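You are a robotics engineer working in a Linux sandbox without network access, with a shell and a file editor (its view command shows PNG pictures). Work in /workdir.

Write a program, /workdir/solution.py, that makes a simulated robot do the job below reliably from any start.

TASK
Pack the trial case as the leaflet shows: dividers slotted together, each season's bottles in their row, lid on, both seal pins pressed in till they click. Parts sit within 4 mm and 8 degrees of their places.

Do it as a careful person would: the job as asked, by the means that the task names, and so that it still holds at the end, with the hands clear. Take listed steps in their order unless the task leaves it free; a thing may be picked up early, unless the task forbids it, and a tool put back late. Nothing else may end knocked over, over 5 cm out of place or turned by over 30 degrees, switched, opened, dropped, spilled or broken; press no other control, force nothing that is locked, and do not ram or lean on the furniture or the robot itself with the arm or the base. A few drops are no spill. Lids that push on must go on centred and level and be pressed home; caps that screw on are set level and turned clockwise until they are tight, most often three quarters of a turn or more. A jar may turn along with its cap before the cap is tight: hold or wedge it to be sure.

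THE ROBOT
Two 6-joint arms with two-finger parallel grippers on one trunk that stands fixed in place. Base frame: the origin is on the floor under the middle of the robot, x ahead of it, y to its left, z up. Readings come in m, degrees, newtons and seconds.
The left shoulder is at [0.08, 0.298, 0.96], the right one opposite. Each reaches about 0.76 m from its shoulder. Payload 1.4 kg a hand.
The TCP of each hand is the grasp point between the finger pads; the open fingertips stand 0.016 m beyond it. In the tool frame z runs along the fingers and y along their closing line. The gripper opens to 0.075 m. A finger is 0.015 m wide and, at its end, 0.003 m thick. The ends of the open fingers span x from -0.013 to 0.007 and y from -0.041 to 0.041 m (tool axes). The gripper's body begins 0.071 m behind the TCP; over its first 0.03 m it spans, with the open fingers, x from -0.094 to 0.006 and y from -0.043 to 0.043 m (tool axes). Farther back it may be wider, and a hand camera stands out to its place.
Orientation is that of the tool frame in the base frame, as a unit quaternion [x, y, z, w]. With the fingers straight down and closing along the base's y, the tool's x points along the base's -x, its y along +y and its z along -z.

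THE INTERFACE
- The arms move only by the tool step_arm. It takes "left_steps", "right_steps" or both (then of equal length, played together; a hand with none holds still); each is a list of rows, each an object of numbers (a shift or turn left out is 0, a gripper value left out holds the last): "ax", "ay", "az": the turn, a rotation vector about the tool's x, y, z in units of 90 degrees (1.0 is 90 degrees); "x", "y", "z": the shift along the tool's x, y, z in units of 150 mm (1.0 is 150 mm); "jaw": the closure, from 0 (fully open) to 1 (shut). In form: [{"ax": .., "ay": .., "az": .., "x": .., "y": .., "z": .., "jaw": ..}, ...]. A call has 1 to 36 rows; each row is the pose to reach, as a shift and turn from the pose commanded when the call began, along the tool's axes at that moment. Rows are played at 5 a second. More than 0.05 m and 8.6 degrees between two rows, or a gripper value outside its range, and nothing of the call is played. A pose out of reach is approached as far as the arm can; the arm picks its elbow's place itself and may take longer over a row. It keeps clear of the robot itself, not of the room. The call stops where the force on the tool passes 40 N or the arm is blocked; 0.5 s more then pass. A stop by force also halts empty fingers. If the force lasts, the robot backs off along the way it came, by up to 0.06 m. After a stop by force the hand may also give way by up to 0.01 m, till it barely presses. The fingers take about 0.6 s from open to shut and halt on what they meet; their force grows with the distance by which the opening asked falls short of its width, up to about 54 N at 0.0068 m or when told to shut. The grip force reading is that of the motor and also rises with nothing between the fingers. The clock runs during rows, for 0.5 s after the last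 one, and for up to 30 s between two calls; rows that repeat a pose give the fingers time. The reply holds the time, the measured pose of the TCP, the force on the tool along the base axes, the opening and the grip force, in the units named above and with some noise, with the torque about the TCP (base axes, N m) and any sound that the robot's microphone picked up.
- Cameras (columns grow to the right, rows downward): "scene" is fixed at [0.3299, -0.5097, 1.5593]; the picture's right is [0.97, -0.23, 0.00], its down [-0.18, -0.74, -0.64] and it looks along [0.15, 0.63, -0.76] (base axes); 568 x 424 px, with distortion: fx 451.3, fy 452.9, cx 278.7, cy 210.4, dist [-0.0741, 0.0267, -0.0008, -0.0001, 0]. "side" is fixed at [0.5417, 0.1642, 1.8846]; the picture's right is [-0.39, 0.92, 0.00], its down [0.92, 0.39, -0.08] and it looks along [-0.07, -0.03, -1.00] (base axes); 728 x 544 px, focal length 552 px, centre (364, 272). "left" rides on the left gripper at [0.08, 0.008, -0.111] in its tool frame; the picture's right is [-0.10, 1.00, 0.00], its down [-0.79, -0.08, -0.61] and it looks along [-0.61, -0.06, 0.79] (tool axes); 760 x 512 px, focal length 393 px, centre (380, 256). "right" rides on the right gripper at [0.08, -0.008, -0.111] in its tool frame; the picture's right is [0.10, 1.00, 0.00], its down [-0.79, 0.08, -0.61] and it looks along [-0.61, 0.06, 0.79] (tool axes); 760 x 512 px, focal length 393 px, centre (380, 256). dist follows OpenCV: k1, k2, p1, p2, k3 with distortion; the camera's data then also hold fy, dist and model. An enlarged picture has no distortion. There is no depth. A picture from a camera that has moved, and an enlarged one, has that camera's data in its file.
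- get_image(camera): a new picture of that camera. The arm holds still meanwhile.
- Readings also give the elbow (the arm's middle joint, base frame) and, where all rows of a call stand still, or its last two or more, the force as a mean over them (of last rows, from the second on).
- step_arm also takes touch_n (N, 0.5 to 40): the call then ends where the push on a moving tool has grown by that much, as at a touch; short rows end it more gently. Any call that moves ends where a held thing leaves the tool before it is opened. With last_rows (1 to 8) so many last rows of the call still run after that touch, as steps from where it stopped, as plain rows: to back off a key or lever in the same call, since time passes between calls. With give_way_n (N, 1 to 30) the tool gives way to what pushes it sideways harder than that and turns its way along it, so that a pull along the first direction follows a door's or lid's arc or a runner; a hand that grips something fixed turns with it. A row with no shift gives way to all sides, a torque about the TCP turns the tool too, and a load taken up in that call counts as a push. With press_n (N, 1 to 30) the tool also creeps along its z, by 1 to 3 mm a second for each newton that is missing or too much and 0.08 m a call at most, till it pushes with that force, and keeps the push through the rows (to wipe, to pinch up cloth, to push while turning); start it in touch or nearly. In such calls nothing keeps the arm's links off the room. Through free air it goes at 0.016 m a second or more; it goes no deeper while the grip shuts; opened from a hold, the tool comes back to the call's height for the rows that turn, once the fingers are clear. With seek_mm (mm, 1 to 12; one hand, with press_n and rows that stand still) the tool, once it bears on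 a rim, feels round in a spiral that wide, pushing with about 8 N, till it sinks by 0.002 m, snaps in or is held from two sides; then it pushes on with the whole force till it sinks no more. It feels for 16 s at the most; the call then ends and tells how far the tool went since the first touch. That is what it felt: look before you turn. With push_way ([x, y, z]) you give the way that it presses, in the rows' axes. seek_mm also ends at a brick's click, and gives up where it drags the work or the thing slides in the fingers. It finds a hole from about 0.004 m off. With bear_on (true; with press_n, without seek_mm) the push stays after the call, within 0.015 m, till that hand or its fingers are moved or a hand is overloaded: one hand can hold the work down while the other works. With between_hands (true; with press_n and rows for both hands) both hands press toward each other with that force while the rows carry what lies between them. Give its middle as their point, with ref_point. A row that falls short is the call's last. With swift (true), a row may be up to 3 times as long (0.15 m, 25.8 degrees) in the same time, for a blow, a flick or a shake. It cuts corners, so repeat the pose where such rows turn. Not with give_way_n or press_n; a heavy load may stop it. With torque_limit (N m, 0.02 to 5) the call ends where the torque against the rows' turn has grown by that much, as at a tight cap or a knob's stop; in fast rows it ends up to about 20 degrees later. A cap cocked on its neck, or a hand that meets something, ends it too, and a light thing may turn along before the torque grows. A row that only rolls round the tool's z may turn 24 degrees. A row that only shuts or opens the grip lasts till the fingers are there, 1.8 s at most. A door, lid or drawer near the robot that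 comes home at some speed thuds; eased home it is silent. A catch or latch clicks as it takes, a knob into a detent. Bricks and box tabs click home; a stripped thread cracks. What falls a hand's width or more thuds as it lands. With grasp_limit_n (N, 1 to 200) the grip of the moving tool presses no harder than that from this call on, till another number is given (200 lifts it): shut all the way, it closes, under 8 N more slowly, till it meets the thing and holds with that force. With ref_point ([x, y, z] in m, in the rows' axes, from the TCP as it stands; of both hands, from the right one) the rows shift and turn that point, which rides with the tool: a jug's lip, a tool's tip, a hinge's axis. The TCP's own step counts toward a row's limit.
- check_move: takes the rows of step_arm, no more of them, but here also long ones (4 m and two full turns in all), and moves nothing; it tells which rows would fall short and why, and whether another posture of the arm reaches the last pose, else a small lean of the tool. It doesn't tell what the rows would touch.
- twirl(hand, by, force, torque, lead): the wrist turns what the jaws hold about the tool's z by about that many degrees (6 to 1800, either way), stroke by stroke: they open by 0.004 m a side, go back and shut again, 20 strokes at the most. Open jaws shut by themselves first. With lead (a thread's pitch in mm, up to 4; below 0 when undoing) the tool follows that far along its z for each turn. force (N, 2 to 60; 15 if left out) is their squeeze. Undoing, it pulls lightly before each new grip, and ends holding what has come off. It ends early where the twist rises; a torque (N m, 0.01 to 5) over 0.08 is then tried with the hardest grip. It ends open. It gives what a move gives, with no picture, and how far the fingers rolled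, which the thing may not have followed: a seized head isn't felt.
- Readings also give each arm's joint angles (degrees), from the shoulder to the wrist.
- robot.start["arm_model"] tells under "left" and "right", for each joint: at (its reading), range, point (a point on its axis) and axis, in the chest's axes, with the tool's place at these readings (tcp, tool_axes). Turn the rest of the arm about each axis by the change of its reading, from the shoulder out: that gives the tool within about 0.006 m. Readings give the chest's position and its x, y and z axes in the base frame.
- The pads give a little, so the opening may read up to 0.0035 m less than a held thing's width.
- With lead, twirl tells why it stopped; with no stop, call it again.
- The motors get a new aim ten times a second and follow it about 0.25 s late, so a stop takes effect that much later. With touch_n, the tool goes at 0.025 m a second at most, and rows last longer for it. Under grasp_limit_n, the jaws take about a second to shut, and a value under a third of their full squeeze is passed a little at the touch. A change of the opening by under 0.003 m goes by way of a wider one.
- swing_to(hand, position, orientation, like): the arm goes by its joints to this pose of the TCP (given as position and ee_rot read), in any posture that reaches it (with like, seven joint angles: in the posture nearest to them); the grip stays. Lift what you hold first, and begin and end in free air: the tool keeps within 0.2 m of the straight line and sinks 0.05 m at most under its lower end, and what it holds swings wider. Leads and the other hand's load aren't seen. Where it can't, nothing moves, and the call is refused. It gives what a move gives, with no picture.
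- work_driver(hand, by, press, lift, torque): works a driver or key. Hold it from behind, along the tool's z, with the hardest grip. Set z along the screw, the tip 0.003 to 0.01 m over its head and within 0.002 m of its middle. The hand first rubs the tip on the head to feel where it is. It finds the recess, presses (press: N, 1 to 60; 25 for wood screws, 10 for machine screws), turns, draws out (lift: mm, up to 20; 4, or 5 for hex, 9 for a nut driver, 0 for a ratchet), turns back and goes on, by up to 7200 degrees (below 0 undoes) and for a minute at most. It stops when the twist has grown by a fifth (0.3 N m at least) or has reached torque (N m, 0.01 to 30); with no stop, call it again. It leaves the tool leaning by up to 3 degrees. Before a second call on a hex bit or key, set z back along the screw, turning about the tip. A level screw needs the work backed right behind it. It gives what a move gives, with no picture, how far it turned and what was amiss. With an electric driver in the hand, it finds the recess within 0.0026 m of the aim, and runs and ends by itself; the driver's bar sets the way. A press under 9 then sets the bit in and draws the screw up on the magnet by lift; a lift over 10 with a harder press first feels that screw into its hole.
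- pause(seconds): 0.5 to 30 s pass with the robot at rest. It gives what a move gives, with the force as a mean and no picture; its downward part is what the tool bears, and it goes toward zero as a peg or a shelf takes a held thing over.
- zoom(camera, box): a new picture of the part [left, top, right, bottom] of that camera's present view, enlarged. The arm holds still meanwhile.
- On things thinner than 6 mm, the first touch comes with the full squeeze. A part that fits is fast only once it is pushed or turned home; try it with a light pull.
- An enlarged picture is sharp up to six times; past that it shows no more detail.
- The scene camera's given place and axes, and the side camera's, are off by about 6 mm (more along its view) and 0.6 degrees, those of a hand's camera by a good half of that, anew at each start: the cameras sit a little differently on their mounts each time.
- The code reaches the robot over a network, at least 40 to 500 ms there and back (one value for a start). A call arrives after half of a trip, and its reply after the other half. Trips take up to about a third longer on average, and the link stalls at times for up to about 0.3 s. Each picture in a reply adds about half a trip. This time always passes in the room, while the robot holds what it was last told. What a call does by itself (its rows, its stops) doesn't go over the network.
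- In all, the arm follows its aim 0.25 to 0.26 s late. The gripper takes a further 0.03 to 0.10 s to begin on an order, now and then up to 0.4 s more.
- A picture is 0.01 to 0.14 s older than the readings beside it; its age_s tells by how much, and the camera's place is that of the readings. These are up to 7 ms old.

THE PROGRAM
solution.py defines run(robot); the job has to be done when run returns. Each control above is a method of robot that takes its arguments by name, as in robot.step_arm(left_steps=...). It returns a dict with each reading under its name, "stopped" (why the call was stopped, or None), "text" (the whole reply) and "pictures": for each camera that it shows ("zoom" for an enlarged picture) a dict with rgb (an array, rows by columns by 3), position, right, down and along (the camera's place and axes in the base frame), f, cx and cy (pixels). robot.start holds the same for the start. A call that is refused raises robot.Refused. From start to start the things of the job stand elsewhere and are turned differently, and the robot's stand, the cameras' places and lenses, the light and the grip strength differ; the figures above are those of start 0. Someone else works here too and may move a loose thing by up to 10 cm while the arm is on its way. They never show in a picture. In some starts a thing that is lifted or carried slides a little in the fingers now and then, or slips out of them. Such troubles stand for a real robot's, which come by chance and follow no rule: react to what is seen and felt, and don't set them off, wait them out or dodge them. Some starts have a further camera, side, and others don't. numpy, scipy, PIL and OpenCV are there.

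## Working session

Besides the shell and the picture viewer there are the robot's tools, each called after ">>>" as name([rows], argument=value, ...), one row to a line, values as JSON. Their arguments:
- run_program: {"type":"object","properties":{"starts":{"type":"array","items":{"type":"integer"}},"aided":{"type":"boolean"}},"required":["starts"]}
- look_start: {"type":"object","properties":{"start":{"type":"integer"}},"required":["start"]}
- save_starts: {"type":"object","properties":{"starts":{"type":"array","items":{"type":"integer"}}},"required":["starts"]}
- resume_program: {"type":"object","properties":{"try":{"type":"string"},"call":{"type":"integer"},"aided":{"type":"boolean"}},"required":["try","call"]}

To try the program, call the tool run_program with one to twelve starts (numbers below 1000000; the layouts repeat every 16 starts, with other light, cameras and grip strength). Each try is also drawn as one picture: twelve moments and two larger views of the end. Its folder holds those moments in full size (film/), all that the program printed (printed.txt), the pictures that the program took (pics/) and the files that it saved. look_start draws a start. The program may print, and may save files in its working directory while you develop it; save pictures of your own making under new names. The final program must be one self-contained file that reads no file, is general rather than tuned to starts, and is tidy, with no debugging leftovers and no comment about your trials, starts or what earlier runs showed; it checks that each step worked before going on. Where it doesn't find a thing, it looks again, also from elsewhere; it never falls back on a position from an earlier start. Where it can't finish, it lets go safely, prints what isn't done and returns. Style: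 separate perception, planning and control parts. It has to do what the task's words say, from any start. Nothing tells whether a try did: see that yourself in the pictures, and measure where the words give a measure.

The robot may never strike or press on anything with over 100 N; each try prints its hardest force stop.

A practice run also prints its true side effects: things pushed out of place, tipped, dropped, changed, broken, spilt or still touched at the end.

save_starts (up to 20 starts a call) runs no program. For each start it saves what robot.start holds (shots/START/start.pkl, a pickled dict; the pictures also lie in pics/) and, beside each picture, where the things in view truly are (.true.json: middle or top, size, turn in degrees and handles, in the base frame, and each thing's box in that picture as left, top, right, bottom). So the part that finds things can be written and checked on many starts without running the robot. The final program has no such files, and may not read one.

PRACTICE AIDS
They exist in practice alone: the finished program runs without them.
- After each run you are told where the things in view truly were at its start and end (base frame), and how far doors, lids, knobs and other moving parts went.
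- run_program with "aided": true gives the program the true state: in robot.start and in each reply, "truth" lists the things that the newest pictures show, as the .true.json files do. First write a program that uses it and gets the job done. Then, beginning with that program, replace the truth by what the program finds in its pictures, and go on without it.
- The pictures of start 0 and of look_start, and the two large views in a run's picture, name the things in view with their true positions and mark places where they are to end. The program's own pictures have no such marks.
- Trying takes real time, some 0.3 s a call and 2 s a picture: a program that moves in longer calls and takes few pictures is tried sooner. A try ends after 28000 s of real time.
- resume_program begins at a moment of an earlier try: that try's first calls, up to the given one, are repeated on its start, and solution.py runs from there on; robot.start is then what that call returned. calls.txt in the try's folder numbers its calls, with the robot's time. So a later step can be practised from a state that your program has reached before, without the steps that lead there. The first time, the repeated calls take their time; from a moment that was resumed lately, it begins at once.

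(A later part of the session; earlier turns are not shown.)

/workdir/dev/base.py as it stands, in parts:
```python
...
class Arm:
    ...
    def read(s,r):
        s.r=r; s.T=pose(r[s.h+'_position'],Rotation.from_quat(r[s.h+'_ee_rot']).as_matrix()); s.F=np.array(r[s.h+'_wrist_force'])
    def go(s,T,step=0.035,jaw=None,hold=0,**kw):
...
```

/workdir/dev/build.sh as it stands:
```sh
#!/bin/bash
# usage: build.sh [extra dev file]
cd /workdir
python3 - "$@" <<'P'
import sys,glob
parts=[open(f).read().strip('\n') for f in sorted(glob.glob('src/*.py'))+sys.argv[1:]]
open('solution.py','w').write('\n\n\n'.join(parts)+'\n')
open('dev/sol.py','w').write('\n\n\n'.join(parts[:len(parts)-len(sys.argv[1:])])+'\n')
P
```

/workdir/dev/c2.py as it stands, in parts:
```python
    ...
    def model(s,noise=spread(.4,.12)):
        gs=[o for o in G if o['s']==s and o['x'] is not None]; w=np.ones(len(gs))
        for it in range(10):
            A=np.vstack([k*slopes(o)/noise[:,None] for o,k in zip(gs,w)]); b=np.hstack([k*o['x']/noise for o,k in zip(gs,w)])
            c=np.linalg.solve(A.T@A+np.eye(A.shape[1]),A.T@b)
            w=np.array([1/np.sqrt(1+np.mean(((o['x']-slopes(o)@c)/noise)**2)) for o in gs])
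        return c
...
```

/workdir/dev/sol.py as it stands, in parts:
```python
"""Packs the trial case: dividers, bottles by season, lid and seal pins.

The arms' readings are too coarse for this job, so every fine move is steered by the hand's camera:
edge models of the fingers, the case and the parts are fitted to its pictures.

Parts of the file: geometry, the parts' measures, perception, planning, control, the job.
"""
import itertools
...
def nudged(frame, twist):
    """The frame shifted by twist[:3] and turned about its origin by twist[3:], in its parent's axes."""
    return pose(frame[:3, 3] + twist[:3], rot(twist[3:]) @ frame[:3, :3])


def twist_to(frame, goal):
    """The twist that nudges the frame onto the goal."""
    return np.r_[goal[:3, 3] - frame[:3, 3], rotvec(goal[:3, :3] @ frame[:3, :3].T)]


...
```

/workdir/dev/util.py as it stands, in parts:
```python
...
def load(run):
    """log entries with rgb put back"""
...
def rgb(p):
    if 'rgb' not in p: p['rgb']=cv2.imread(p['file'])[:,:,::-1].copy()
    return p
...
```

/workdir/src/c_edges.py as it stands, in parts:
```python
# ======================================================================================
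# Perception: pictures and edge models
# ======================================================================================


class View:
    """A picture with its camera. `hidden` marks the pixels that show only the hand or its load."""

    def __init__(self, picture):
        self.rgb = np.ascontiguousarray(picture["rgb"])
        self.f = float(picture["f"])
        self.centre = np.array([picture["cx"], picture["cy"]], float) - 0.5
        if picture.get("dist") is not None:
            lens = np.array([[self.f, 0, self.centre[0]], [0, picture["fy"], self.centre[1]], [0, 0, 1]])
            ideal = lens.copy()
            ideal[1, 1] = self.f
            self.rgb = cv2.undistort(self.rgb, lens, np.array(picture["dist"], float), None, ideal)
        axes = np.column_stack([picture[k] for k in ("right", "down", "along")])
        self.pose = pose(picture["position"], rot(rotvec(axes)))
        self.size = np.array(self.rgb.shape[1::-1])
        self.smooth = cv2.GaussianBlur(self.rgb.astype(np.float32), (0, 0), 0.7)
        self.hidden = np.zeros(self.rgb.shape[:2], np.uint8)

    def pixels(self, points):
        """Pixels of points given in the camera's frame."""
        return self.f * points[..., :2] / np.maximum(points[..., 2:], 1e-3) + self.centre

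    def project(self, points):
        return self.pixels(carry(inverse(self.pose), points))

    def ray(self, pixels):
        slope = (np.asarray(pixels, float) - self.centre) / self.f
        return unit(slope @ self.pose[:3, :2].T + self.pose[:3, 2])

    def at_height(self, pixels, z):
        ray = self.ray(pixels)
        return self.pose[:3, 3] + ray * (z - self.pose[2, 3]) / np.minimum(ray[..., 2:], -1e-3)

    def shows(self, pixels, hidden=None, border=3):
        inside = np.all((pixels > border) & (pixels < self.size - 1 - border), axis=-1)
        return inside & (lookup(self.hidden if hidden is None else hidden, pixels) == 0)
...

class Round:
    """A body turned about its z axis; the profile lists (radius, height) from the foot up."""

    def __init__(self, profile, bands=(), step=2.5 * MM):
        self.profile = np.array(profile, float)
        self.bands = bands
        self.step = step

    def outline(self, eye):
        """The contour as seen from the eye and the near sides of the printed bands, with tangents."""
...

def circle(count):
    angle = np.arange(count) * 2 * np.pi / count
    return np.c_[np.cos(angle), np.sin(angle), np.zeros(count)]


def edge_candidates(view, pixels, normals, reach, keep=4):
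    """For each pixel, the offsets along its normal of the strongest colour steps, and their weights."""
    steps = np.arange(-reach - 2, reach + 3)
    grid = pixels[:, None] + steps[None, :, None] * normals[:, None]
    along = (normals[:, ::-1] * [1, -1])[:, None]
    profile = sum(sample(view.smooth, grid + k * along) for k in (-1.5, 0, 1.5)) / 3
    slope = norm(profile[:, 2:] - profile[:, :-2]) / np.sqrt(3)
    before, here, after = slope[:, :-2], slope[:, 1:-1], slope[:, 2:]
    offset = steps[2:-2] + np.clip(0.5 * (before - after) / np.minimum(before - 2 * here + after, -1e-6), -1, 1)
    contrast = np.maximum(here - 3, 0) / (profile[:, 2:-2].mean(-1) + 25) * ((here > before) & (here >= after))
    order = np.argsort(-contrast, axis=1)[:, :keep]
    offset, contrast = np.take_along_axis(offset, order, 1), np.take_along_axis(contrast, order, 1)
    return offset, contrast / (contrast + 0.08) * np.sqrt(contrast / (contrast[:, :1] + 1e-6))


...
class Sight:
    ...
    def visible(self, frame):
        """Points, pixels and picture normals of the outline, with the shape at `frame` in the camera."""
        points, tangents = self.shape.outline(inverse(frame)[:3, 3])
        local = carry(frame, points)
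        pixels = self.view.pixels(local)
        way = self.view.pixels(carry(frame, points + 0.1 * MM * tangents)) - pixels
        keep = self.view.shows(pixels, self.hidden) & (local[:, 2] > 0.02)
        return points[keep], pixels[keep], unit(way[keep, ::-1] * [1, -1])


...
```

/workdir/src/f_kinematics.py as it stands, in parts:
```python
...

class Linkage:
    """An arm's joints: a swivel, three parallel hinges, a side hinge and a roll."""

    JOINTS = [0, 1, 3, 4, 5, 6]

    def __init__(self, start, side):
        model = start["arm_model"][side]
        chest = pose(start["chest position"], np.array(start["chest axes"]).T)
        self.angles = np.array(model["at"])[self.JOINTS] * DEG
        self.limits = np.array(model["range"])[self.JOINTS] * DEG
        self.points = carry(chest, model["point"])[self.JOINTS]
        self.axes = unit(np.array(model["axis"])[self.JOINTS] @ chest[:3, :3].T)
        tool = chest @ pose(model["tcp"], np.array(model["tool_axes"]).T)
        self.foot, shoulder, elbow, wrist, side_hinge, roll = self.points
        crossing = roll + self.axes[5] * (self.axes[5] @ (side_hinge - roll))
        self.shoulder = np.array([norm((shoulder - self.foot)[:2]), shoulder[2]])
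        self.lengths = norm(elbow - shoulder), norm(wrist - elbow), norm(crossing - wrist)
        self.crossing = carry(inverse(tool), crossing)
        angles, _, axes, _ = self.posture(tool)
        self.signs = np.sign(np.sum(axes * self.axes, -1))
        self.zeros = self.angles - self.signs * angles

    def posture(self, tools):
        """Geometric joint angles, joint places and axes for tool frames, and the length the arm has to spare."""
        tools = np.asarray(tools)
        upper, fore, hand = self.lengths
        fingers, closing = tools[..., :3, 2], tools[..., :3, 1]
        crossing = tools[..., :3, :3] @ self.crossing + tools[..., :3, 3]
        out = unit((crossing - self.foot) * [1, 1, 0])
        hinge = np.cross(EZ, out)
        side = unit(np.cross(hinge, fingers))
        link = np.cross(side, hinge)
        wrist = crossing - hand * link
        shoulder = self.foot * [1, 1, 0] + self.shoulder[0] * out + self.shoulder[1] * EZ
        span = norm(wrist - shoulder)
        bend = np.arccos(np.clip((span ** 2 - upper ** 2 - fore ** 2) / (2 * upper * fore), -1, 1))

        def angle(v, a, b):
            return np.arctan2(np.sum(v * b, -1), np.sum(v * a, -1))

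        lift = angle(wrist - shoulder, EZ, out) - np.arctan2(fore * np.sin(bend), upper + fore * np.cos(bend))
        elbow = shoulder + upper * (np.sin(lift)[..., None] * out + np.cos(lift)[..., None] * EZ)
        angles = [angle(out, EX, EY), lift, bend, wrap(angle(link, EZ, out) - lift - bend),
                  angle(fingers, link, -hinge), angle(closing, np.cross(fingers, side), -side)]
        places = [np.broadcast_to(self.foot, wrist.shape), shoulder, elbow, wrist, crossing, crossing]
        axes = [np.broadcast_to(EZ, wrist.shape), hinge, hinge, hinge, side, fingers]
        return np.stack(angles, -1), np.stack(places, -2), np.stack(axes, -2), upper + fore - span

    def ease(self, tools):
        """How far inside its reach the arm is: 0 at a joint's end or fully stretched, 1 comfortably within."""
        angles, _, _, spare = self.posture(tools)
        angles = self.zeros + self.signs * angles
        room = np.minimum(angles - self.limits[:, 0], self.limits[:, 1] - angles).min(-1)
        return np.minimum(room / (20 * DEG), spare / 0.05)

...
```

```bash
cd /workdir; cp dev/sol.py dev/sol_old.py; mkdir -p dev/old; mv dev/{c1,c2,g1,g2,k1,k2,k3,o1,o2,o3,ortho,h1,h2,h3,e1,e2,e3,sol_old}.py dev/kin*.pkl dev/old/; cp dev/ba.py dev/base.py dev/old/
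cat > src/a_geometry.py <<'E'
"""Packs the trial case: dividers, bottles by season, lid and seal pins.

The arms' readings are too coarse for this job, so every fine move is steered by the hands' cameras:
edge models of the fingers, the case and the parts are fitted to their pictures.

Parts of the file: geometry, models, perception, planning, control, the job.
"""
import itertools
from dataclasses import dataclass, field

import cv2
import numpy as np
from scipy.spatial.transform import Rotation

# ======================================================================================
# Geometry
# ======================================================================================

MM = 0.001
DEG = np.pi / 180
EX, EY, EZ = np.eye(3)
inverse = np.linalg.inv


def rot(vector):
    return Rotation.from_rotvec(np.reshape(vector, (-1, 3))).as_matrix().reshape(np.shape(vector) + (3,))


def rotvec(matrix):
    return Rotation.from_matrix(matrix).as_rotvec()


def norm(v):
    return np.linalg.norm(v, axis=-1)


def unit(v):
    return v / np.maximum(norm(v), 1e-12)[..., None]


def wrap(angle, period=2 * np.pi):
    return (angle + period / 2) % period - period / 2


def pose(position=(0, 0, 0), axes=np.eye(3)):
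    frame = np.zeros(np.broadcast_shapes(np.shape(position)[:-1], axes.shape[:-2]) + (4, 4))
    frame[..., :3, :3], frame[..., :3, 3], frame[..., 3, 3] = axes, position, 1
    return frame


def carry(frame, points):
    """The points as placed by a frame, or by each of a stack of frames."""
    origin = frame[:3, 3] if frame.ndim == 2 else frame[..., None, :3, 3]
    return np.asarray(points, float) @ np.swapaxes(frame[..., :3, :3], -1, -2) + origin


def shifted(frame, shift):
    return pose(frame[..., :3, 3] + shift, frame[..., :3, :3])


def nudged(frame, twist):
    """The frame shifted by twist[:3] and turned about its origin by twist[3:], in its parent's axes."""
    return pose(frame[..., :3, 3] + twist[..., :3], rot(twist[..., 3:]) @ frame[..., :3, :3])


def twist_to(frame, goal):
    """The twist that nudges the frame onto the goal."""
    return np.r_[goal[:3, 3] - frame[:3, 3], rotvec(goal[:3, :3] @ frame[:3, :3].T)]


def between(frame, goal, step, turn=7 * DEG):
    """Frames from one to the other (which is the last), no more than a step and a turn apart."""
    twist = twist_to(frame, goal)
    count = int(max(norm(twist[:3]) / step, norm(twist[3:]) / turn)) + 1
    return list(nudged(frame, np.arange(1, count + 1)[:, None] / count * twist))


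def lean_of(frame):
    return np.arccos(np.clip(frame[..., 2, 2], -1, 1))


def spread(shift, turn):
    """Standard deviations of a twist as a matrix, from millimetres and degrees (one or three of each)."""
    return np.diag(np.r_[np.broadcast_to(shift, 3) * MM, np.broadcast_to(turn, 3) * DEG])


def corners(low, high):
    return np.array(list(itertools.product(*zip(low, high))), float)


def circle(count):
    angle = np.arange(count) * 2 * np.pi / count
    return np.c_[np.cos(angle), np.sin(angle), np.zeros(count)]


def spins(degrees):
    """Frames turned about the z axis."""
    return pose(axes=rot(np.multiply.outer(np.asarray(degrees) * DEG, EZ)))


def grid(low, high, step, z):
    x, y = np.meshgrid(np.arange(low[0], high[0], step), np.arange(low[1], high[1], step))
    return np.c_[x.ravel(), y.ravel(), np.full(x.size, z)]


@dataclass
class Block:
    """A box about its own frame. Its upright edges are rounded by the radius, up to a cylinder."""
    frame: np.ndarray
    half: np.ndarray
    radius: float = 0.0

    def moved(self, frame):
        return Block(frame @ self.frame, self.half, self.radius)

    def distance(self, points):
        beyond = np.abs(carry(inverse(self.frame), points)) - self.half

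        def outside(a, b):
            return np.hypot(np.maximum(a, 0), np.maximum(b, 0)) + np.minimum(np.maximum(a, b), 0)

        return outside(outside(beyond[..., 0] + self.radius, beyond[..., 1] + self.radius) - self.radius, beyond[..., 2])

    def screens(self, eye, points, margin=0.0):
        """Which of the points it hides from the eye."""
        back = inverse(self.frame)
        points = carry(back, points)
        sight = carry(back, eye) - points
        faces = np.array([-1, 1])[:, None, None] * (self.half + margin)
        reach = (faces - points) / np.where(np.abs(sight) < 1e-9, 1e-9, sight)
        enter, leave = reach.min(0).max(-1), reach.max(0).min(-1)
        return (enter < leave) & (leave > 0) & (enter < 1)


def box(corner_a, corner_b):
    """A block between two corners given in millimetres."""
    return Block(pose(np.add(corner_a, corner_b) / 2 * MM), np.abs(np.subtract(corner_a, corner_b)) / 2 * MM)


def cylinder(radius, low, high):
    """An upright round block, from millimetres."""
    return Block(pose((low + high) / 2 * MM * EZ), np.array([radius, radius, (high - low) / 2]) * MM, radius * MM)
E
python3 - <<'E'
s=open('src/c_edges.py').read()
rnd=s[s.index('class Round:'):s.index('def circle')]
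rnd=rnd.replace('''the profile lists (radius, height) from the foot up."""''','''the profile lists (radius, height) in millimetres from the foot up."""''')
rnd=rnd.replace('''step=2.5 * MM):
        self.profile = np.array(profile, float)
        self.bands = bands
        self.step = step''','''step=2.5):
        self.profile = np.array(profile) * MM
        self.bands = np.array(bands) * MM
        self.step = step * MM''')
open('src/b_shapes.py','w').write('''# ======================================================================================
# Models: outlines
# ======================================================================================


class Shape:
    """Points along a body's edges, each with the normals of its two faces. It is built in millimetres."""

    def __init__(self, step=4):
        self.step = step
        self.rows = np.zeros((0, 13))
        self.solids = []

    def add(self, points, tangents, face_a, face_b, radius=0):
        columns = np.broadcast_arrays(points * MM, tangents, face_a, face_b)
        self.rows = np.vstack([self.rows, np.c_[np.hstack(columns), np.full(len(points), radius * MM)]])

    def line(self, start, end, face_a, face_b, radius=0):
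        span = np.subtract(end, start)
        length = norm(span) - 2 * radius
        count = max(1, round(length / self.step))
        along = radius + (np.arange(count) + 0.5) / count * length
        self.add(start + along[:, None] * unit(span), unit(span), face_a, face_b, radius)

    def box(self, corner_a, corner_b, radius=0):
        ends = np.sort([corner_a, corner_b], axis=0)
        for (i, j, k), a, b in itertools.product(((0, 1, 2), (1, 2, 0), (2, 0, 1)), (0, 1), (0, 1)):
            tips = np.zeros((2, 3))
            tips[:, i], tips[:, j], tips[:, k] = ends[:, i], ends[a, j], ends[b, k]
            self.line(*tips, (2 * a - 1) * np.eye(3)[j], (2 * b - 1) * np.eye(3)[k], radius)
        self.fill(*ends, inset=0.6 * radius + 0.1)

    def fill(self, corner_a, corner_b, inset=0.1):
        """Adds a box that hides edges."""
        low, high = np.sort([corner_a, corner_b], axis=0)
        self.solids.append(box(low + inset, high - inset))

    def hole(self, middle, radius):
        out = circle(14)
        self.add(middle + radius * out, np.cross(EZ, out), EZ, EZ)

    def outline(self, eye):
        """The edge points that show from the eye, and their tangents. A rounded edge shows only as a contour."""
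        points, tangents, face_a, face_b, radius = np.split(self.rows, [3, 6, 9, 12], axis=1)
        sight = eye - points
        sees_a, sees_b = np.sum(face_a * sight, 1) > 0, np.sum(face_b * sight, 1) > 0
        keep = np.where(radius[:, 0] > 0, sees_a != sees_b, sees_a | sees_b)
        across = unit(np.cross(tangents, sight))
        sign = np.where(np.sum(across * (face_a + face_b), 1, keepdims=True) < 0, -1, 1)
        points = points + radius * (sign * across - face_a - face_b)
        for solid in self.solids:
            keep &= ~solid.screens(eye, points)
        return points[keep], (sign * tangents)[keep]


'''+rnd.rstrip()+'\n')
E
cat > src/c_models.py <<'E'
# ======================================================================================
# Models: the hand
# ======================================================================================

FULL_OPENING = 75 * MM
FINGERS_DOWN = np.diag([-1.0, 1.0, -1.0])


def hand_axes(yaw=0.0, tilt=0.0):
    """Tool axes with the fingers down, then swung ahead by tilt and headed along yaw (degrees)."""
    return rot(yaw * DEG * EZ) @ rot(-tilt * DEG * EY) @ FINGERS_DOWN


def mirrored(points, side):
    """Points of the left gripper as they are on this side: the right gripper is its mirror image."""
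    return np.array(points, float) * [1, 1 if side == "left" else -1, 1]


def finger_shape(side, opening):
    """The gripper's contour as its own camera sees it, in the tool frame."""
    w = opening / 2 / MM
    lines = [((6.6, -w - 24.9, -57), (6.6, -w - 24.9, -62)), ((6.6, w + 24.9, -57), (6.6, w + 24.9, -68))]
    for s in (-1, 1):
        lines += [((6, s * (w + 3.43), 12), (6, s * (w + 6.79), -7)),
                  ((6, s * (w + 8.35), -14), (6.6, s * (w + 19.43), -42)),
                  ((6, s * (w + 0.8), 14.3), (6, s * (w + 2), 14.3))]
        if s < 0 or w > 12:
            lines.append(((-12.65, s * (w - 0.08), 6), (-45, s * (w + 1.98), -30)))
    if w > 30:
        lines += [((6.6, w - 29, -65), (6.6, w - 12, -65)), ((-0.7, -19, -71.6), (-0.7, 0, -71.6)),
                  ((2, -w - 24.9, -63.4), (-28, -w - 24.9, -63.4)), ((2, w + 24.9, -70.7), (-26, w + 24.9, -70.7))]
    if w < 4:
        lines.append(((-0.7, 30, -71.6), (-0.7, 38, -71.6)))
    shape = Shape(1.8)
    for line in lines:
        shape.line(*mirrored(line, side), EX, EX)
    return shape


def gripper_bodies(side, opening):
    """Corners of convex pieces that cover the gripper in its camera's picture, in the tool frame."""
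    w = opening / 2 / MM
    tip = [(6, 0, 15), (6, 3, 15), (-6, 0, 15), (-6, 3, 15)]
    knee = [(6, 0, -12), (6, 8, -12), (-29, 0, -12), (-29, 8, -12)]
    root = [(x, y, z) for x in (6.6, -68) for y in (0, 25) for z in (-54, -71)]
    bodies = [(np.array(piece) + [0, w, 0]) * [1, s, 1] for s in (-1, 1) for piece in (tip + knee, knee + root)]
    bodies += [corners((-10, w - 35, -72), (6.6, w + 25, -65)), corners((-94, -42, -101), (0, 42, -71))]
    return [mirrored(body, side) * MM for body in bodies]


def hand_balls(side, opening):
    """Middles and radii of balls that cover the fingers, the gripper and its camera, in the tool frame."""
    w = opening / 2 / MM
    sections = [(15, -6, 3), (9, -11, 4), (3, -15, 5), (-4, -22, 6.5), (-12, -29, 8), (-21, -37, 11),
                (-30, -45, 15), (-42, -56, 20), (-54, -76, 25), (-64, -94, 25)]
    balls = [(x, s * (w + y), z, 0) for z, back, thickness in sections for s in (-1, 1)
             for x, y in ((6, 0), (6, thickness), (back / 2, thickness), (back, thickness), (back, 0))]
    balls += [(x, y, -86, 17) for x in (-8, -44, -80) for y in (-30, 0, 30)]
    balls += [(-44, 0, z, 32) for z in (-115, -145, -175)]
    balls += [(x, 8, -127, 8) for x in range(0, 71, 14)] + [(87, 8, -124, 22)]
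    return mirrored(np.array(balls)[:, :3], side) * MM, np.array(balls)[:, 3] * MM


# ======================================================================================
# Models: the case and its parts. Origins lie in the middle of the underside, long sides along y.
# ======================================================================================

BENCH = 0.74
BENCH_AREA = (0.18, -0.65), (0.86, 0.80)
CHEST = box((-75, -443, 800), (166, 443, 865))
PITCH = 46
SEASONS = "green", "yellow", "red", "blue"


@dataclass(eq=False)
class Kind:
    """A sort of thing: its outline, its bulk, and the tool frames (in its own frame) that grip it."""
    name: str
    shape: object
    blocks: list
    width: float = 0.0
    grips: np.ndarray = None
    symmetries: np.ndarray = field(default_factory=lambda: spins([0, 180]))
    probes: np.ndarray = None


@dataclass(eq=False)
class Part:
    kind: Kind
    frame: np.ndarray
    colour: str = None
    packed: bool = False

    @property
    def blocks(self):
        return [block.moved(self.frame) for block in self.kind.blocks]


def grips(points, tilts, depths=(7,)):
    """Tool frames that close along x and bring the pads, at a depth beyond the TCP, to one of the points."""
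    return np.array([pose(np.array(point) * MM, hand_axes(90, tilt)) @ pose(np.array([2, 0, -depth]) * MM)
                     for point in points for tilt in tilts for depth in depths])


def rings(*circles):
    return np.vstack([radius * circle(6) + height * EZ for radius, height in circles]) * MM


def case_kind():
    shape, blocks = Shape(), []
    for s in (-1, 1):
        for out, along, inner, outer, half in ((s * EX, EY, 67.5, 71.5, 89), (s * EY, EX, 90.5, 94.6, 66)):
            for edge, face, radius in ((inner, -out, 0.65), (outer, out, 1.9)):
                shape.line(edge * out - half * along + 65.5 * EZ, edge * out + half * along + 65.5 * EZ, EZ, face, radius)
            shape.fill(inner * out - (half + 5) * along, outer * out + (half + 5) * along + 65.1 * EZ, 0.8)
            blocks.append(box(inner * out - (half + 8) * along, (outer + 3) * out + (half + 8) * along + 65.5 * EZ))
        ear = (-15.9, s * 94.6, 46.1), (15.9, s * 134.85, 53.5)
        blocks.append(box(*ear))
        for piece in (ear, ((s * 71.5, -99.1, 49.4), (s * 75.85, 99.1, 54)), ((-71.5, s * 94.6, 49.4), (71.5, s * 99.1, 54))):
            shape.box(*piece)
        shape.hole((0, s * 122.05, 53.5), 3.37)
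        for t in (-1, 1):
            shape.line((s * 71.5, t * 94.6, 13), (s * 71.5, t * 94.6, 47), s * EX, t * EY, 5)
            for gap, face in ((1.9 * t, -t), (5.05 * t, t)):
                for x in (-PITCH / 2, PITCH / 2):
                    shape.line((x + gap, s * 86.5, 13), (x + gap, s * 86.5, 55), -s * EY, face * EX)
                for y in (-PITCH, 0, PITCH):
                    shape.line((s * 63.5, y + gap, 13), (s * 63.5, y + gap, 55), -s * EX, face * EY)
    shape.line((-71.5, -60, 9.7), (-71.5, 60, 9.7), -EX, -EX)
    return Kind("case", shape, blocks + [box((-85, -108, 0), (85, 108, 10)), box((-167, -50, 0), (-131, 50, 16))])


def divider_kind(name, half, slots, slot_span, grip_places):
    shape = Shape(3)
    teeth = np.reshape([-half] + [slot + s * 1.9 for slot in slots for s in (-1, 1)] + [half], (-1, 2))
    toothed, plain = (56, 0) if slot_span[1] == 56 else (0, 56)
    for s in (-1, 1):
        x = 1.5 * s
        shape.line((x, 3 - half, plain), (x, half - 3, plain), s * EX, np.sign(plain - 28) * EZ)
        for a, b in teeth:
            shape.line((x, a + 3, toothed), (x, b - 3, toothed), s * EX, np.sign(toothed - 28) * EZ)
            for y, face in ((a, -EY), (b, EY)):
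                low, high = (0, 56) if abs(y) == half else slot_span
                shape.line((x, y, low + 4), (x, y, high - 4), s * EX, face)
    for a, b in teeth:
        shape.fill((-1.5, a, 0), (1.5, b, 56))
    return Kind(name, shape, [box((-1.5, -half, 0), (1.5, half, 56))], 3 * MM,
                grips([(0, y, 46) for y in grip_places], range(-10, 51, 10)))


def rack_kind():
    """The rack, outlined with the dividers that it holds."""
    shape = Shape(6)
    for x, kind in RACK_SLOTS:
        half = kind.blocks[0].half[1] / MM
        shape.box((x - 1.5, -half, 6), (x + 1.5, half, 62))
    shape.fill((-88, -45, 0), (88, 45, 22))
    return Kind("rack", shape, [box((-92, -45, 0), (92, 45, 22))])


def lid_kind():
    shape = Shape()
    pieces = [((-75.4, -98.75, 0), (75.4, 98.75, 55.5), 1), ((-9.1, -40.1, 55.5), (9.1, 40.1, 75.7), 3.6)]
    for s in (-1, 1):
        pieces.append(((-16, s * 98.75, 0), (16, s * 135.2, 3.6), 0))
        shape.hole((0, s * 122.2, 3.6), 4.6)
    for piece in pieces:
        shape.box(*piece)
    return Kind("lid", shape, [box(*piece[:2]) for piece in pieces], 18 * MM,
                grips([(0, y, 70) for y in (0, -12, -24)], range(0, 66, 5)))


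def leaflet_kind():
    """The leaflet's board, which leans back from its lower edge."""
    shape = Shape(8)
    outline = [(0, -205, 5), (0, 205, 5), (145, 205, 278), (145, -205, 278)]
    for start, end in zip(outline, outline[1:] + outline[:1]):
        shape.line(start, end, EZ, -EX)
    board = Block(pose(np.array([72, 0, 141]) * MM, rot(28 * DEG * EY)), np.array([10, 215, 165]) * MM)
    return Kind("leaflet", shape, [board])


CASE = case_kind()
LONG = divider_kind("long divider", 90, (-PITCH, 0, PITCH), (28, 56), (-25, 21))
SHORT = divider_kind("short divider", 67, (-PITCH / 2, PITCH / 2), (0, 28), (-5, 0, 4))
RACK_SLOTS = (-72, SHORT), (-36, SHORT), (0, SHORT), (36, LONG), (72, LONG)
RACK = rack_kind()
LID = lid_kind()
LEAFLET = leaflet_kind()
BOTTLE = Kind("bottle", Round([(15.5, 0), (20, 4.7), (20, 68), (17.3, 74), (13, 77), (13, 96.5), (11.5, 98)],
                              [(20, 23.5), (20, 58.5)]),
              [cylinder(20, 0, 73), cylinder(13, 73, 98)], 26 * MM, grips([(0, 0, 91)], range(-60, 66, 5)),
              spins(range(0, 360, 15)), rings((9, 97), (10, 85), (16, 68)))
PIN = Kind("pin", Round([(1.3, 0), (2.8, 3), (2.8, 11.5), (6.9, 11.51), (8.4, 13.5), (8.4, 30), (7, 32)], step=1.2),
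           [cylinder(8.4, 11.5, 32), cylinder(2.8, 0, 11.5)], 17 * MM, grips([(0, 0, 24)], range(-20, 61, 5), (7, 11)),
           spins(range(0, 360, 15)), rings((4.5, 28), (4.5, 17)))
E
git init -q . 2>/dev/null; rm src/d_models.py; mv src/c_edges.py dev/old/c_edges.py
cat > src/d_edges.py <<'E'
# ======================================================================================
# Perception: fitting outlines to pictures
# ======================================================================================


class View:
    """A picture with its camera. `hidden` marks the pixels that show only the camera's own hand."""

    def __init__(self, picture):
        self.rgb = np.ascontiguousarray(picture["rgb"])
        self.f = float(picture["f"])
        self.centre = np.array([picture["cx"], picture["cy"]], float) - 0.5
        if picture.get("dist") is not None:
            lens = np.array([[self.f, 0, self.centre[0]], [0, picture["fy"], self.centre[1]], [0, 0, 1]])
            ideal = lens.copy()
            ideal[1, 1] = self.f
            self.rgb = cv2.undistort(self.rgb, lens, np.array(picture["dist"], float), None, ideal)
        axes = np.column_stack([picture[k] for k in ("right", "down", "along")])
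        self.pose = pose(picture["position"], rot(rotvec(axes)))
        self.size = np.array(self.rgb.shape[1::-1])
        self.smooth = cv2.GaussianBlur(self.rgb.astype(np.float32), (0, 0), 0.7)
        self.hidden = np.zeros(self.rgb.shape[:2], np.uint8)

    @property
    def eye(self):
        return self.pose[:3, 3]

    def pixels(self, points):
        """Pixels of points given in the camera's frame."""
        return self.f * points[..., :2] / np.maximum(points[..., 2:], 1e-4) + self.centre

    def project(self, points):
        return self.pixels(carry(inverse(self.pose), points))

    def shows(self, pixels, border=3):
        inside = np.all((pixels > border) & (pixels < self.size - 1 - border), axis=-1)
        return inside & (lookup(self.hidden, pixels) == 0)


def lookup(image, pixels):
    column = np.clip(np.rint(pixels[..., 0]), 0, image.shape[1] - 1).astype(int)
    row = np.clip(np.rint(pixels[..., 1]), 0, image.shape[0] - 1).astype(int)
    return image[row, column]


def sample(image, pixels):
    pixels = pixels.astype(np.float32)
    return cv2.remap(image, pixels[..., 0], pixels[..., 1], cv2.INTER_LINEAR, borderMode=cv2.BORDER_REPLICATE)


def draw_hull(mask, pixels, margin=2, value=1):
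    hull = cv2.convexHull(np.clip(np.rint(pixels), -20000, 20000).astype(np.int32))
    cv2.fillConvexPoly(mask, hull, value)
    cv2.polylines(mask, [hull], True, value, 2 * margin)


def edge_candidates(view, pixels, normals, reach, keep=4):
    """For each pixel, the offsets along its normal of the strongest colour steps, and their weights."""
    steps = np.arange(-reach - 2, reach + 3)
    across = pixels[:, None] + steps[None, :, None] * normals[:, None]
    along = (normals[:, ::-1] * [1, -1])[:, None]
    profile = sum(sample(view.smooth, across + k * along) for k in (-1.5, 0, 1.5)) / 3
    slope = norm(profile[:, 2:] - profile[:, :-2]) / np.sqrt(3)
    before, here, after = slope[:, :-2], slope[:, 1:-1], slope[:, 2:]
    offset = steps[2:-2] + np.clip(0.5 * (before - after) / np.minimum(before - 2 * here + after, -1e-6), -1, 1)
    contrast = np.maximum(here - 3, 0) / (profile[:, 2:-2].mean(-1) + 25) * ((here > before) & (here >= after))
    order = np.argsort(-contrast, axis=1)[:, :keep]
    offset, contrast = np.take_along_axis(offset, order, 1), np.take_along_axis(contrast, order, 1)
    return offset, contrast / (contrast + 0.08) * np.sqrt(contrast / (contrast[:, :1] + 1e-6))


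class EdgeMap:
    """For every pixel and each of eight directions, how far off the nearest edge of that direction runs."""

    BINS = 8

    def __init__(self, view):
        self.view = view
        tone = np.log(cv2.GaussianBlur(view.smooth, (0, 0), 0.8) + 25)
        gx, gy = (cv2.Sobel(tone, cv2.CV_32F, *order) for order in ((1, 0), (0, 1)))
        channel = np.argmax(gx ** 2 + gy ** 2, axis=2)[..., None]
        gx, gy = (np.take_along_axis(g, channel, 2)[..., 0] for g in (gx, gy))
        edges = cv2.Canny((gx * 1000).astype(np.int16), (gy * 1000).astype(np.int16), 90, 180, L2gradient=True) > 0
        angle = np.arctan2(gy, gx)
        alike = [edges & (np.abs(wrap(angle - k * np.pi / self.BINS, np.pi)) < 0.8 * np.pi / self.BINS)
                 for k in range(self.BINS)]
        self.distance = np.array([cv2.distanceTransform((~layer).astype(np.uint8), cv2.DIST_L2, 3) for layer in alike])

    def score(self, frames, points, tangents, tolerance):
        """For each frame (camera from shape), how much better than by chance the outline lies on edges."""
        pixels = self.view.pixels(carry(frames, points))
        way = self.view.pixels(carry(frames, points + MM * tangents)) - pixels
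        layer = np.rint(np.arctan2(way[..., 0], -way[..., 1]) * self.BINS / np.pi).astype(int) % self.BINS
        spot = np.clip(np.rint(pixels), 0, self.view.size - 1).astype(int)
        nearness = np.exp(-0.5 * np.minimum(self.distance[layer, spot[..., 1], spot[..., 0]] / tolerance, 8) ** 2)
        return np.mean((nearness - 0.25) * self.view.shows(pixels), axis=1)


@dataclass
class Sight:
    """A shape in a picture, with the blocks that may stand in front of it."""
    view: View
    shape: object
    screens: list = ()

    def visible(self, frame):
        """Points, pixels and picture normals of the outline, with the shape at `frame` in the camera."""
        points, tangents = self.shape.outline(inverse(frame)[:3, 3])
        pixels = self.view.pixels(carry(frame, points))
        way = self.view.pixels(carry(frame, points + 0.1 * MM * tangents)) - pixels
        keep = self.view.shows(pixels)
        placed = carry(self.view.pose @ frame, points)
        for block in self.screens:
            keep &= ~block.screens(self.view.eye, placed)
        return points[keep], pixels[keep], unit(way[keep, ::-1] * [1, -1])


@dataclass
class Fit:
    twist: np.ndarray
    covariance: np.ndarray
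    matched: int
    shown: int

    @property
    def support(self):
        return self.matched / (self.shown + 5)

    @property
    def merit(self):
        return self.matched - 0.35 * self.shown


def fit_edges(sights, place, doubt, reaches=(10, 5, 3), guess=np.zeros(6)):
    """The twist that lays the outlines on edges.

    place(twist) gives each sight's frame (camera from shape). The twist is doubt @ u with u about standard normal.
    """
    u = guess
    for reach in reaches:
        slopes, offsets, strengths = [], [], []
        for sight, frames in zip(sights, place((u + 1e-3 * np.eye(7, 6, -1)) @ doubt.T)):
            points, pixels, normals = sight.visible(frames[0])
            if len(points):
                slopes.append(np.sum((sight.view.pixels(carry(frames[1:], points)) - pixels) * normals, -1).T / 1e-3)
                offset, strength = edge_candidates(sight.view, pixels, normals, reach)
                offsets.append(offset)
                strengths.append(strength)
        if not slopes:
            return Fit(np.zeros(6), doubt @ doubt.T, 0, 0)
        slopes, offsets, strengths = np.vstack(slopes), np.vstack(offsets), np.vstack(strengths)
        step = np.zeros(6)
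        for width in np.geomspace(reach / 2, max(reach / 6, 0.7), 8):
            weight = strengths * np.exp(-0.5 * ((offsets - (slopes @ step)[:, None]) / width) ** 2)
            weight /= (weight.sum(1, keepdims=True) + 0.25) * max(width, 1.5) ** 2
            normal = slopes.T @ (weight.sum(1, keepdims=True) * slopes) + np.eye(6)
            step = np.linalg.solve(normal, slopes.T @ np.sum(weight * offsets, 1) - u)
        u = u + step
    hits = (np.abs(offsets - (slopes @ step)[:, None]) < 1.3) & (strengths > 0.15)
    return Fit(doubt @ u, doubt @ inverse(normal) @ doubt.T, int(hits.any(1).sum()), len(slopes))


def search_edges(sights, place, doubt):
    """Like fit_edges, but from far off: tries many twists, narrows down on the good ones and refines the best."""
    random = np.random.default_rng(1)
    judges = []
    for sight, frame in zip(sights, place(np.zeros(6))):
        points, tangents = sight.shape.outline(inverse(frame)[:3, 3])
        stride = len(points) // 160 + 1
        judges.append((EdgeMap(sight.view), points[::stride], tangents[::stride]))
    best = np.zeros((1, 6))
    for tolerance, scatter, count, keep in ((8, 1.1, 3000, 40), (5, 0.35, 1200, 20), (3, 0.15, 800, 10), (2, 0.06, 500, 4)):
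        tries = np.vstack([best, best[random.integers(len(best), size=count)] + scatter * random.normal(size=(count, 6))])
        score = sum(edges.score(frames, points, tangents, tolerance)
                    for (edges, points, tangents), frames in zip(judges, place(tries @ doubt.T)))
        best = tries[np.argsort(0.002 * np.sum(tries ** 2, 1) - score)[:keep]]
    return max((fit_edges(sights, place, doubt, guess=u) for u in best), key=lambda fit: fit.merit)
E
cat > src/e_finding.py <<'E'
# ======================================================================================
# Perception: finding the things on the bench
# ======================================================================================

ON_BENCH = spread((8, 8, 1), (0.3, 0.3, 4))


def fit_part(part, views, doubt, screens=(), method=fit_edges):
    """Fits a part to the views, about the middle of its first block. Gives its frame and the fit."""
    middle = part.blocks[0].frame
    back = inverse(middle) @ part.frame
    sights = [Sight(view, part.kind.shape, screens) for view in views]
    fit = method(sights, lambda twist: [inverse(view.pose) @ nudged(middle, twist) @ back for view in views], doubt)
    return nudged(middle, fit.twist) @ back, fit


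def best_views(part, views, count):
    """The views that show most of the part."""
    def worth(view):
        shown = len(Sight(view, part.kind.shape).visible(inverse(view.pose) @ part.frame)[0])
        return shown * (view.f / norm(view.eye - part.frame[:3, 3])) ** 0.3

    return sorted(views, key=worth, reverse=True)[:count]


def find_by_outline(kind, views, yaws, area=BENCH_AREA):
    """The best match for a large thing that stands on the bench, and the fit."""
    spots = grid(*area, 10 * MM, BENCH)
    frames = (pose(spots)[:, None] @ spins(yaws)).reshape(-1, 4, 4)
    score = np.zeros(len(frames))
    points, tangents = kind.shape.outline(np.array([-0.01, 0, 2]))
    stride = len(points) // 60 + 1
    for view in views:
        edges = EdgeMap(view)
        in_sight = np.flatnonzero(view.shows(view.project(frames[:, :3, 3])))
        for chunk in np.array_split(in_sight, len(in_sight) // 5000 + 1):
            tolerance = 6 * MM * view.f / norm(frames[chunk, None, :3, 3] - view.eye)
            score[chunk] += edges.score(inverse(view.pose) @ frames[chunk], points[::stride], tangents[::stride], tolerance)
    matches = []
    for _ in range(8):
        part = Part(kind, frames[np.argmax(score)])
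        score[(norm(frames[:, :3, 3] - part.frame[:3, 3]) < 25 * MM) & (frames[:, :3, 0] @ part.frame[:3, 0] > 0.95)] = -np.inf
        part.frame, fit = fit_part(part, best_views(part, views, 3), ON_BENCH)
        matches.append((part, fit))
    part = max(matches, key=lambda match: match[1].merit)[0]
    part.frame, fit = fit_part(part, best_views(part, views, 3), ON_BENCH, method=search_edges)
    return part, fit
E
cat > dev/ba.py <<'E'
from util import *
from sol import *
import time
U=np.diag(spread(1,1))
def overlay(view,items,k=1,gamma=0.7,box=None):
    """items: (sight, camera-from-shape frame[, colour])"""
    im=view.rgb[:,:,::-1]; o=np.zeros(2)
    if box is not None:
        box=[int(max(0,b)) for b in box]; im=im[box[1]:box[3],box[0]:box[2]]; o=np.array(box[:2])
    im=cv2.resize(im,None,fx=k,fy=k,interpolation=cv2.INTER_CUBIC); im=(255*(im/255.)**gamma).astype(np.uint8)
    for s,T,*c in items:
        P,px,n=s.visible(T)
        if not len(P): continue
        off,st=edge_candidates(view,px,n,3); ok=((abs(off)<1.3)&(st>0.15)).any(1)
        for q,g in zip(px,ok):
            q=((q-o+0.5)*k-0.5)*16
            cv2.circle(im,(int(q[0]),int(q[1])),14,(c[0] if c else (0,255,0)) if g else (0,0,255),-1,cv2.LINE_AA,4)
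    return im
def draw(view,parts,**kw): return overlay(view,[(Sight(view,p.kind.shape),inverse(view.pose)@p.frame) for p in parts],**kw)
def tool(d,h): return pose(d[h+'_position'],Rotation.from_quat(d[h+'_ee_rot']).as_matrix())
def shot(s): return pickle.load(open(f'/workdir/shots/{s}/start.pkl','rb'))
CASES=[(.53,.2),(.43,.25),(.48,.15),(.48,.15),(.43,.15),(.53,.15),(.53,.1),(.43,.25),(.48,.2),(.53,.15),(.48,.2),(.53,.15),(.48,.15),(.53,.05),(.53,.2),(.53,.15)]
def yaw(T): return np.degrees(np.arctan2(T[1,0],T[0,0]))
E
dev/build.sh; cd dev; cat > t1.py <<'E'
from ba import *
for s in list(range(32))+[1000,54321,777777,123456]:
    d=shot(s); t=time.time(); v=View(d['pictures']['scene'])
    p,f=find_by_outline(CASE,[v],range(-20,21,5)); l,g=find_by_outline(LEAFLET,[v],range(-21,22,3))
    print(s,((p.frame[:2,3]-CASES[s%16])*1000).round(),round(yaw(p.frame),1),round(f.support,2),'| leaflet',(l.frame[:2,3]-CASES[s%16]).round(3),round(yaw(l.frame),1),round(g.support,2),round(time.time()-t,1))
E
python3 t1.py
```

```text
0 [-1.  6.] 0.3 0.74 | leaflet [ 0.246 -0.089] 4.8 0.88 2.5
1 [12.  3.] 1.4 0.7 | leaflet [-0.211  0.279] 0.9 0.97 3.0
2 [-9. 13.] -0.9 0.58 | leaflet [ 0.192 -0.011] -0.2 0.9 3.3
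3 [10. -8.] -0.1 0.67 | leaflet [ 0.241 -0.112] 9.8 0.96 2.9
4 [12. 14.] -0.1 0.7 | leaflet [0.258 0.051] -10.0 0.9 2.7
5 [ -4. -45.] 0.1 0.66 | leaflet [ 0.223 -0.118] 1.9 0.75 2.4
6 [  1. -10.] 0.6 0.72 | leaflet [ 0.222 -0.123] -2.8 0.97 2.9
7 [-4.  6.] -0.4 0.69 | leaflet [ 0.212 -0.116] 5.9 0.92 2.6
8 [10.  1.] 0.3 0.66 | leaflet [ 0.25  -0.017] -1.4 0.96 3.9
9 [-0. -6.] -0.3 0.67 | leaflet [ 0.23  -0.007] -13.6 0.97 3.2
10 [-6. 11.] -0.1 0.72 | leaflet [-0.224  0.42 ] 0.1 0.96 3.3
11 [ -3. -22.] -0.5 0.67 | leaflet [ 0.239 -0.064] -9.0 0.97 3.2
12 [ 2. 13.] -0.4 0.61 | leaflet [ 0.213 -0.127] -6.1 0.96 3.1
13 [10. 21.] -0.2 0.72 | leaflet [ 0.189 -0.129] -1.5 0.97 2.8
14 [1. 1.] 0.2 0.63 | leaflet [ 0.212 -0.089] -11.6 0.95 2.2
15 [ -5. -25.] -0.9 0.73 | leaflet [ 0.236 -0.035] -2.7 0.97 2.3
16 [-4. -1.] 0.4 0.66 | leaflet [ 0.233 -0.079] 4.8 0.96 2.2
17 [-20.  23.] -0.5 0.65 | leaflet [ 0.235 -0.063] 8.9 0.94 2.0
18 [-3. -5.] -1.1 0.67 | leaflet [ 0.197 -0.027] -0.0 0.92 3.0
19 [15.  9.] 0.0 0.69 | leaflet [ 0.247 -0.095] 9.8 0.97 2.8
20 [ 8. 18.] 0.2 0.65 | leaflet [0.255 0.05 ] -11.6 0.97 3.2
21 [-1. -7.] 0.3 0.65 | leaflet [ 0.232 -0.087] 3.3 0.97 2.4
22 [ 4. 14.] -0.4 0.71 | leaflet [ 0.227 -0.109] -3.2 0.97 2.5
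23 [ 4. 15.] 0.5 0.67 | leaflet [ 0.237 -0.122] 5.6 0.94 3.1
24 [-3.  9.] -0.2 0.69 | leaflet [0.235 0.001] -0.5 0.94 2.6
25 [  1. -10.] -0.4 0.72 | leaflet [ 0.222 -0.025] -12.2 0.91 2.4
26 [-3. 11.] -0.4 0.65 | leaflet [ 0.23  -0.082] 0.2 0.95 2.3
27 [-2.  0.] -0.2 0.7 | leaflet [-0.22 -0.35] 0.2 0.97 2.3
28 [ 1. 14.] -0.2 0.63 | leaflet [ 0.216 -0.145] -5.7 0.89 2.7
29 [-9.  6.] -0.1 0.66 | leaflet [ 0.172 -0.146] -1.9 0.9 3.1
30 [-5.  4.] -0.2 0.7 | leaflet [ 0.219 -0.081] -13.5 0.97 3.1
31 [-3. 13.] 0.0 0.69 | leaflet [ 0.237 -0.003] -2.3 0.97 3.0
1000 [ 1. -3.] -0.2 0.79 | leaflet [ 0.241 -0.03 ] 0.0 0.83 2.0
54321 [  5. -13.] -0.4 0.7 | leaflet [ 0.237 -0.089] 7.6 0.94 2.3
777777 [-5. -6.] -0.6 0.65 | leaflet [-0.224  0.34 ] -0.1 0.97 3.4
123456 [15. 14.] 0.2 0.71 | leaflet [ 0.253 -0.066] 5.0 0.92 2.8
```

```bash
cd /workdir; python3 - <<'E'
s=open('src/f_kinematics.py').read()
head=s[:s.index('FINGERS_DOWN =')]
body=s[s.index('class Linkage:'):s.index('    def ease(')]
body=body.replace('''        tool = chest @ pose(model["tcp"], np.array(model["tool_axes"]).T)
''','''        self.tool = chest @ pose(model["tcp"], rot(rotvec(np.array(model["tool_axes"]).T)))
''').replace("carry(inverse(tool), crossing)","carry(inverse(self.tool), crossing)").replace("self.posture(tool)\n        self.signs","self.posture(self.tool)\n        self.signs").replace("        tools = np.asarray(tools)\n","")
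open('src/f_kinematics.py','w').write(head+'\n'+body+'''    def joints(self, tools):
        return self.zeros + self.signs * self.posture(tools)[0]

    def tools(self, joints):
        frames = np.eye(4)
        for point, axis, turn in zip(self.points, self.axes, (joints - self.angles).T):
            frames = frames @ pose(point, rot(np.multiply.outer(turn, axis))) @ pose(-point)
        return frames @ self.tool

    def ease(self, tools):
        """How far inside its reach the arm is: 0 at a joint's end or fully stretched, 1 comfortably within."""
        angles, _, _, spare = self.posture(tools)
        angles = self.zeros + self.signs * angles
        room = np.minimum(angles - self.limits[:, 0], self.limits[:, 1] - angles).min(-1)
        return np.minimum(room / (20 * DEG), spare / 0.05)

    def drawn_in(self, tools, spare=8 * MM):
        """The tool frames, drawn toward the arm's foot as far as its length demands."""
        for _ in range(4):
            _, places, _, left_over = self.posture(tools)
            out = unit((places[..., 4, :] - self.foot) * [1, 1, 0])
            tools = shifted(tools, np.minimum(left_over - spare, 0)[..., None] * out)
        return tools

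    def balls(self, tools):
        """Middles and radii of balls that cover the wrist, its motor and the arm."""
        _, places, axes, _ = self.posture(tools)
        _, shoulder, elbow, wrist, crossing, _ = np.moveaxis(places, -2, 0)
        middles = [crossing + 0.055 * axes[..., 4, :] * -1, (shoulder + elbow) / 2]
        middles += [wrist + share * (elbow - wrist) for share in np.linspace(0, 1, 5)]
        return np.stack(middles, -2), np.full(len(middles), 0.045)

    def error_slopes(self, tools):
        """The twist of the tool for each joint's offset, and for the sag of shoulder and elbow under gravity."""
        _, places, axes, _ = self.posture(tools)
        slopes = np.concatenate([np.cross(axes, tools[..., None, :3, 3] - places), axes], -1)
        levers = norm((places[..., 4:5, :] - places[..., 1:3, :])[..., :2]) / 0.4
        return np.swapaxes(np.concatenate([slopes, slopes[..., 1:3, :] * levers[..., None]], -2), -1, -2)


class Calibration:
    """Where the tool truly is for a reading, as learned from pictures of the case.

    A Kalman filter over the joints' offsets, the sag, the shift of the stand and of the tool, and a smooth remainder.
    """

    JOINTS = np.array([1, 1, 1, 3, 2, 4, 0.5, 0.5]) * DEG
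    TOOL = spread(1, 0.3)
    REMAINDER = spread(0.5, 0.15)
    NOISE = spread(0.35, 0.12)
    WAVES = 16

    def __init__(self, linkage, stand_doubt):
        self.linkage = linkage
        self.stand = spread((stand_doubt, stand_doubt, 4), 0.1)
        random = np.random.default_rng(1)
        self.waves = 2 * random.normal(size=(6, self.WAVES)), random.uniform(0, 2 * np.pi, self.WAVES)
        self.mean = np.zeros(self.slopes(linkage.tool).shape[1])
        self.covariance = np.eye(len(self.mean))

    def slopes(self, readings):
        axes = readings[..., :3, :3]
        tool = np.concatenate([axes @ self.TOOL[:3], axes @ self.TOOL[3:]], -2)
        waves = np.cos(self.linkage.joints(readings) @ self.waves[0] + self.waves[1]) * np.sqrt(2 / self.WAVES)
        remainder = (self.REMAINDER[..., None] * waves[..., None, None, :]).reshape(tool.shape[:-1] + (-1,))
        return np.concatenate([np.broadcast_to(self.stand, tool.shape), self.linkage.error_slopes(readings) * self.JOINTS,
                               tool, remainder], -1)

    def true(self, readings):
        return nudged(readings, self.slopes(readings) @ self.mean)

    def aim(self, tools):
        """The readings at which the tool truly has these frames."""
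        readings = tools
        for _ in range(3):
            readings = nudged(tools, -self.slopes(readings) @ self.mean)
        return readings

    def doubt(self, readings):
        slopes = self.slopes(readings)
        return np.linalg.cholesky(slopes @ self.covariance @ np.swapaxes(slopes, -1, -2) + self.NOISE ** 2)

    def learn(self, reading, twist, covariance):
        """Takes in a fit that began with doubt(reading) and ended with this twist and covariance."""
        doubt = self.doubt(reading)
        gain = self.covariance @ self.slopes(reading).T @ inverse(doubt @ doubt.T)
        self.mean = self.mean + gain @ twist
        self.covariance = self.covariance - gain @ (doubt @ doubt.T - covariance) @ gain.T

    def take_stand_shift(self):
        """Gives the level shift that all readings share, and leaves it out from now on."""
        shift = self.stand[:3, :2] @ self.mean[:2]
        self.mean[:2] = 0
        return shift
''')
E
dev/build.sh; cd dev; python3 - <<'E'
from ba import *
d=shot(0); L=Linkage(d,'left'); T=tool(d,'left')
print(L.joints(T)/DEG, L.balls(T)[0], L.posture(T)[1])
for T in [pose([.5,.1,.85],hand_axes(-70,35)),pose([.3,.6,.95],hand_axes(100,10))]:
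    print(twist_to(T,L.tools(L.joints(T)))/U, L.ease(T))
C=Calibration(L,20); C.mean=np.random.normal(size=len(C.mean)); Ts=np.array([T,T]); print(twist_to(C.true(C.aim(Ts))[0],T)/U, L.tools(L.joints(Ts)).shape)
E
```

```text
[ 6.027   9.7085 95.1255 75.3078 90.3314  6.137 ] [[0.4295 0.2611 1.1414]
 [0.1021 0.2957 1.0902]
 [0.375  0.2669 1.2156]
 [0.3123 0.2735 1.2168]
 [0.2496 0.2801 1.2179]
 [0.187  0.2867 1.2191]
 [0.1243 0.2933 1.2203]] [[0.06   0.3001 0.9192]
 [0.0799 0.298  0.9601]
 [0.1243 0.2933 1.2203]
 [0.375  0.2669 1.2156]
 [0.3748 0.2669 1.1415]
 [0.3748 0.2669 1.1415]]
[-0.0008 -0.0228  0.0492 -0.001   0.0028 -0.    ] 2.0913314841264583
[ 0.0115  0.0009  0.0382  0.0002 -0.001  -0.0003] 0.9754186910275594
[ 0.0001  0.0002  0.     -0.0002  0.0003  0.0003] (2, 4, 4)
```

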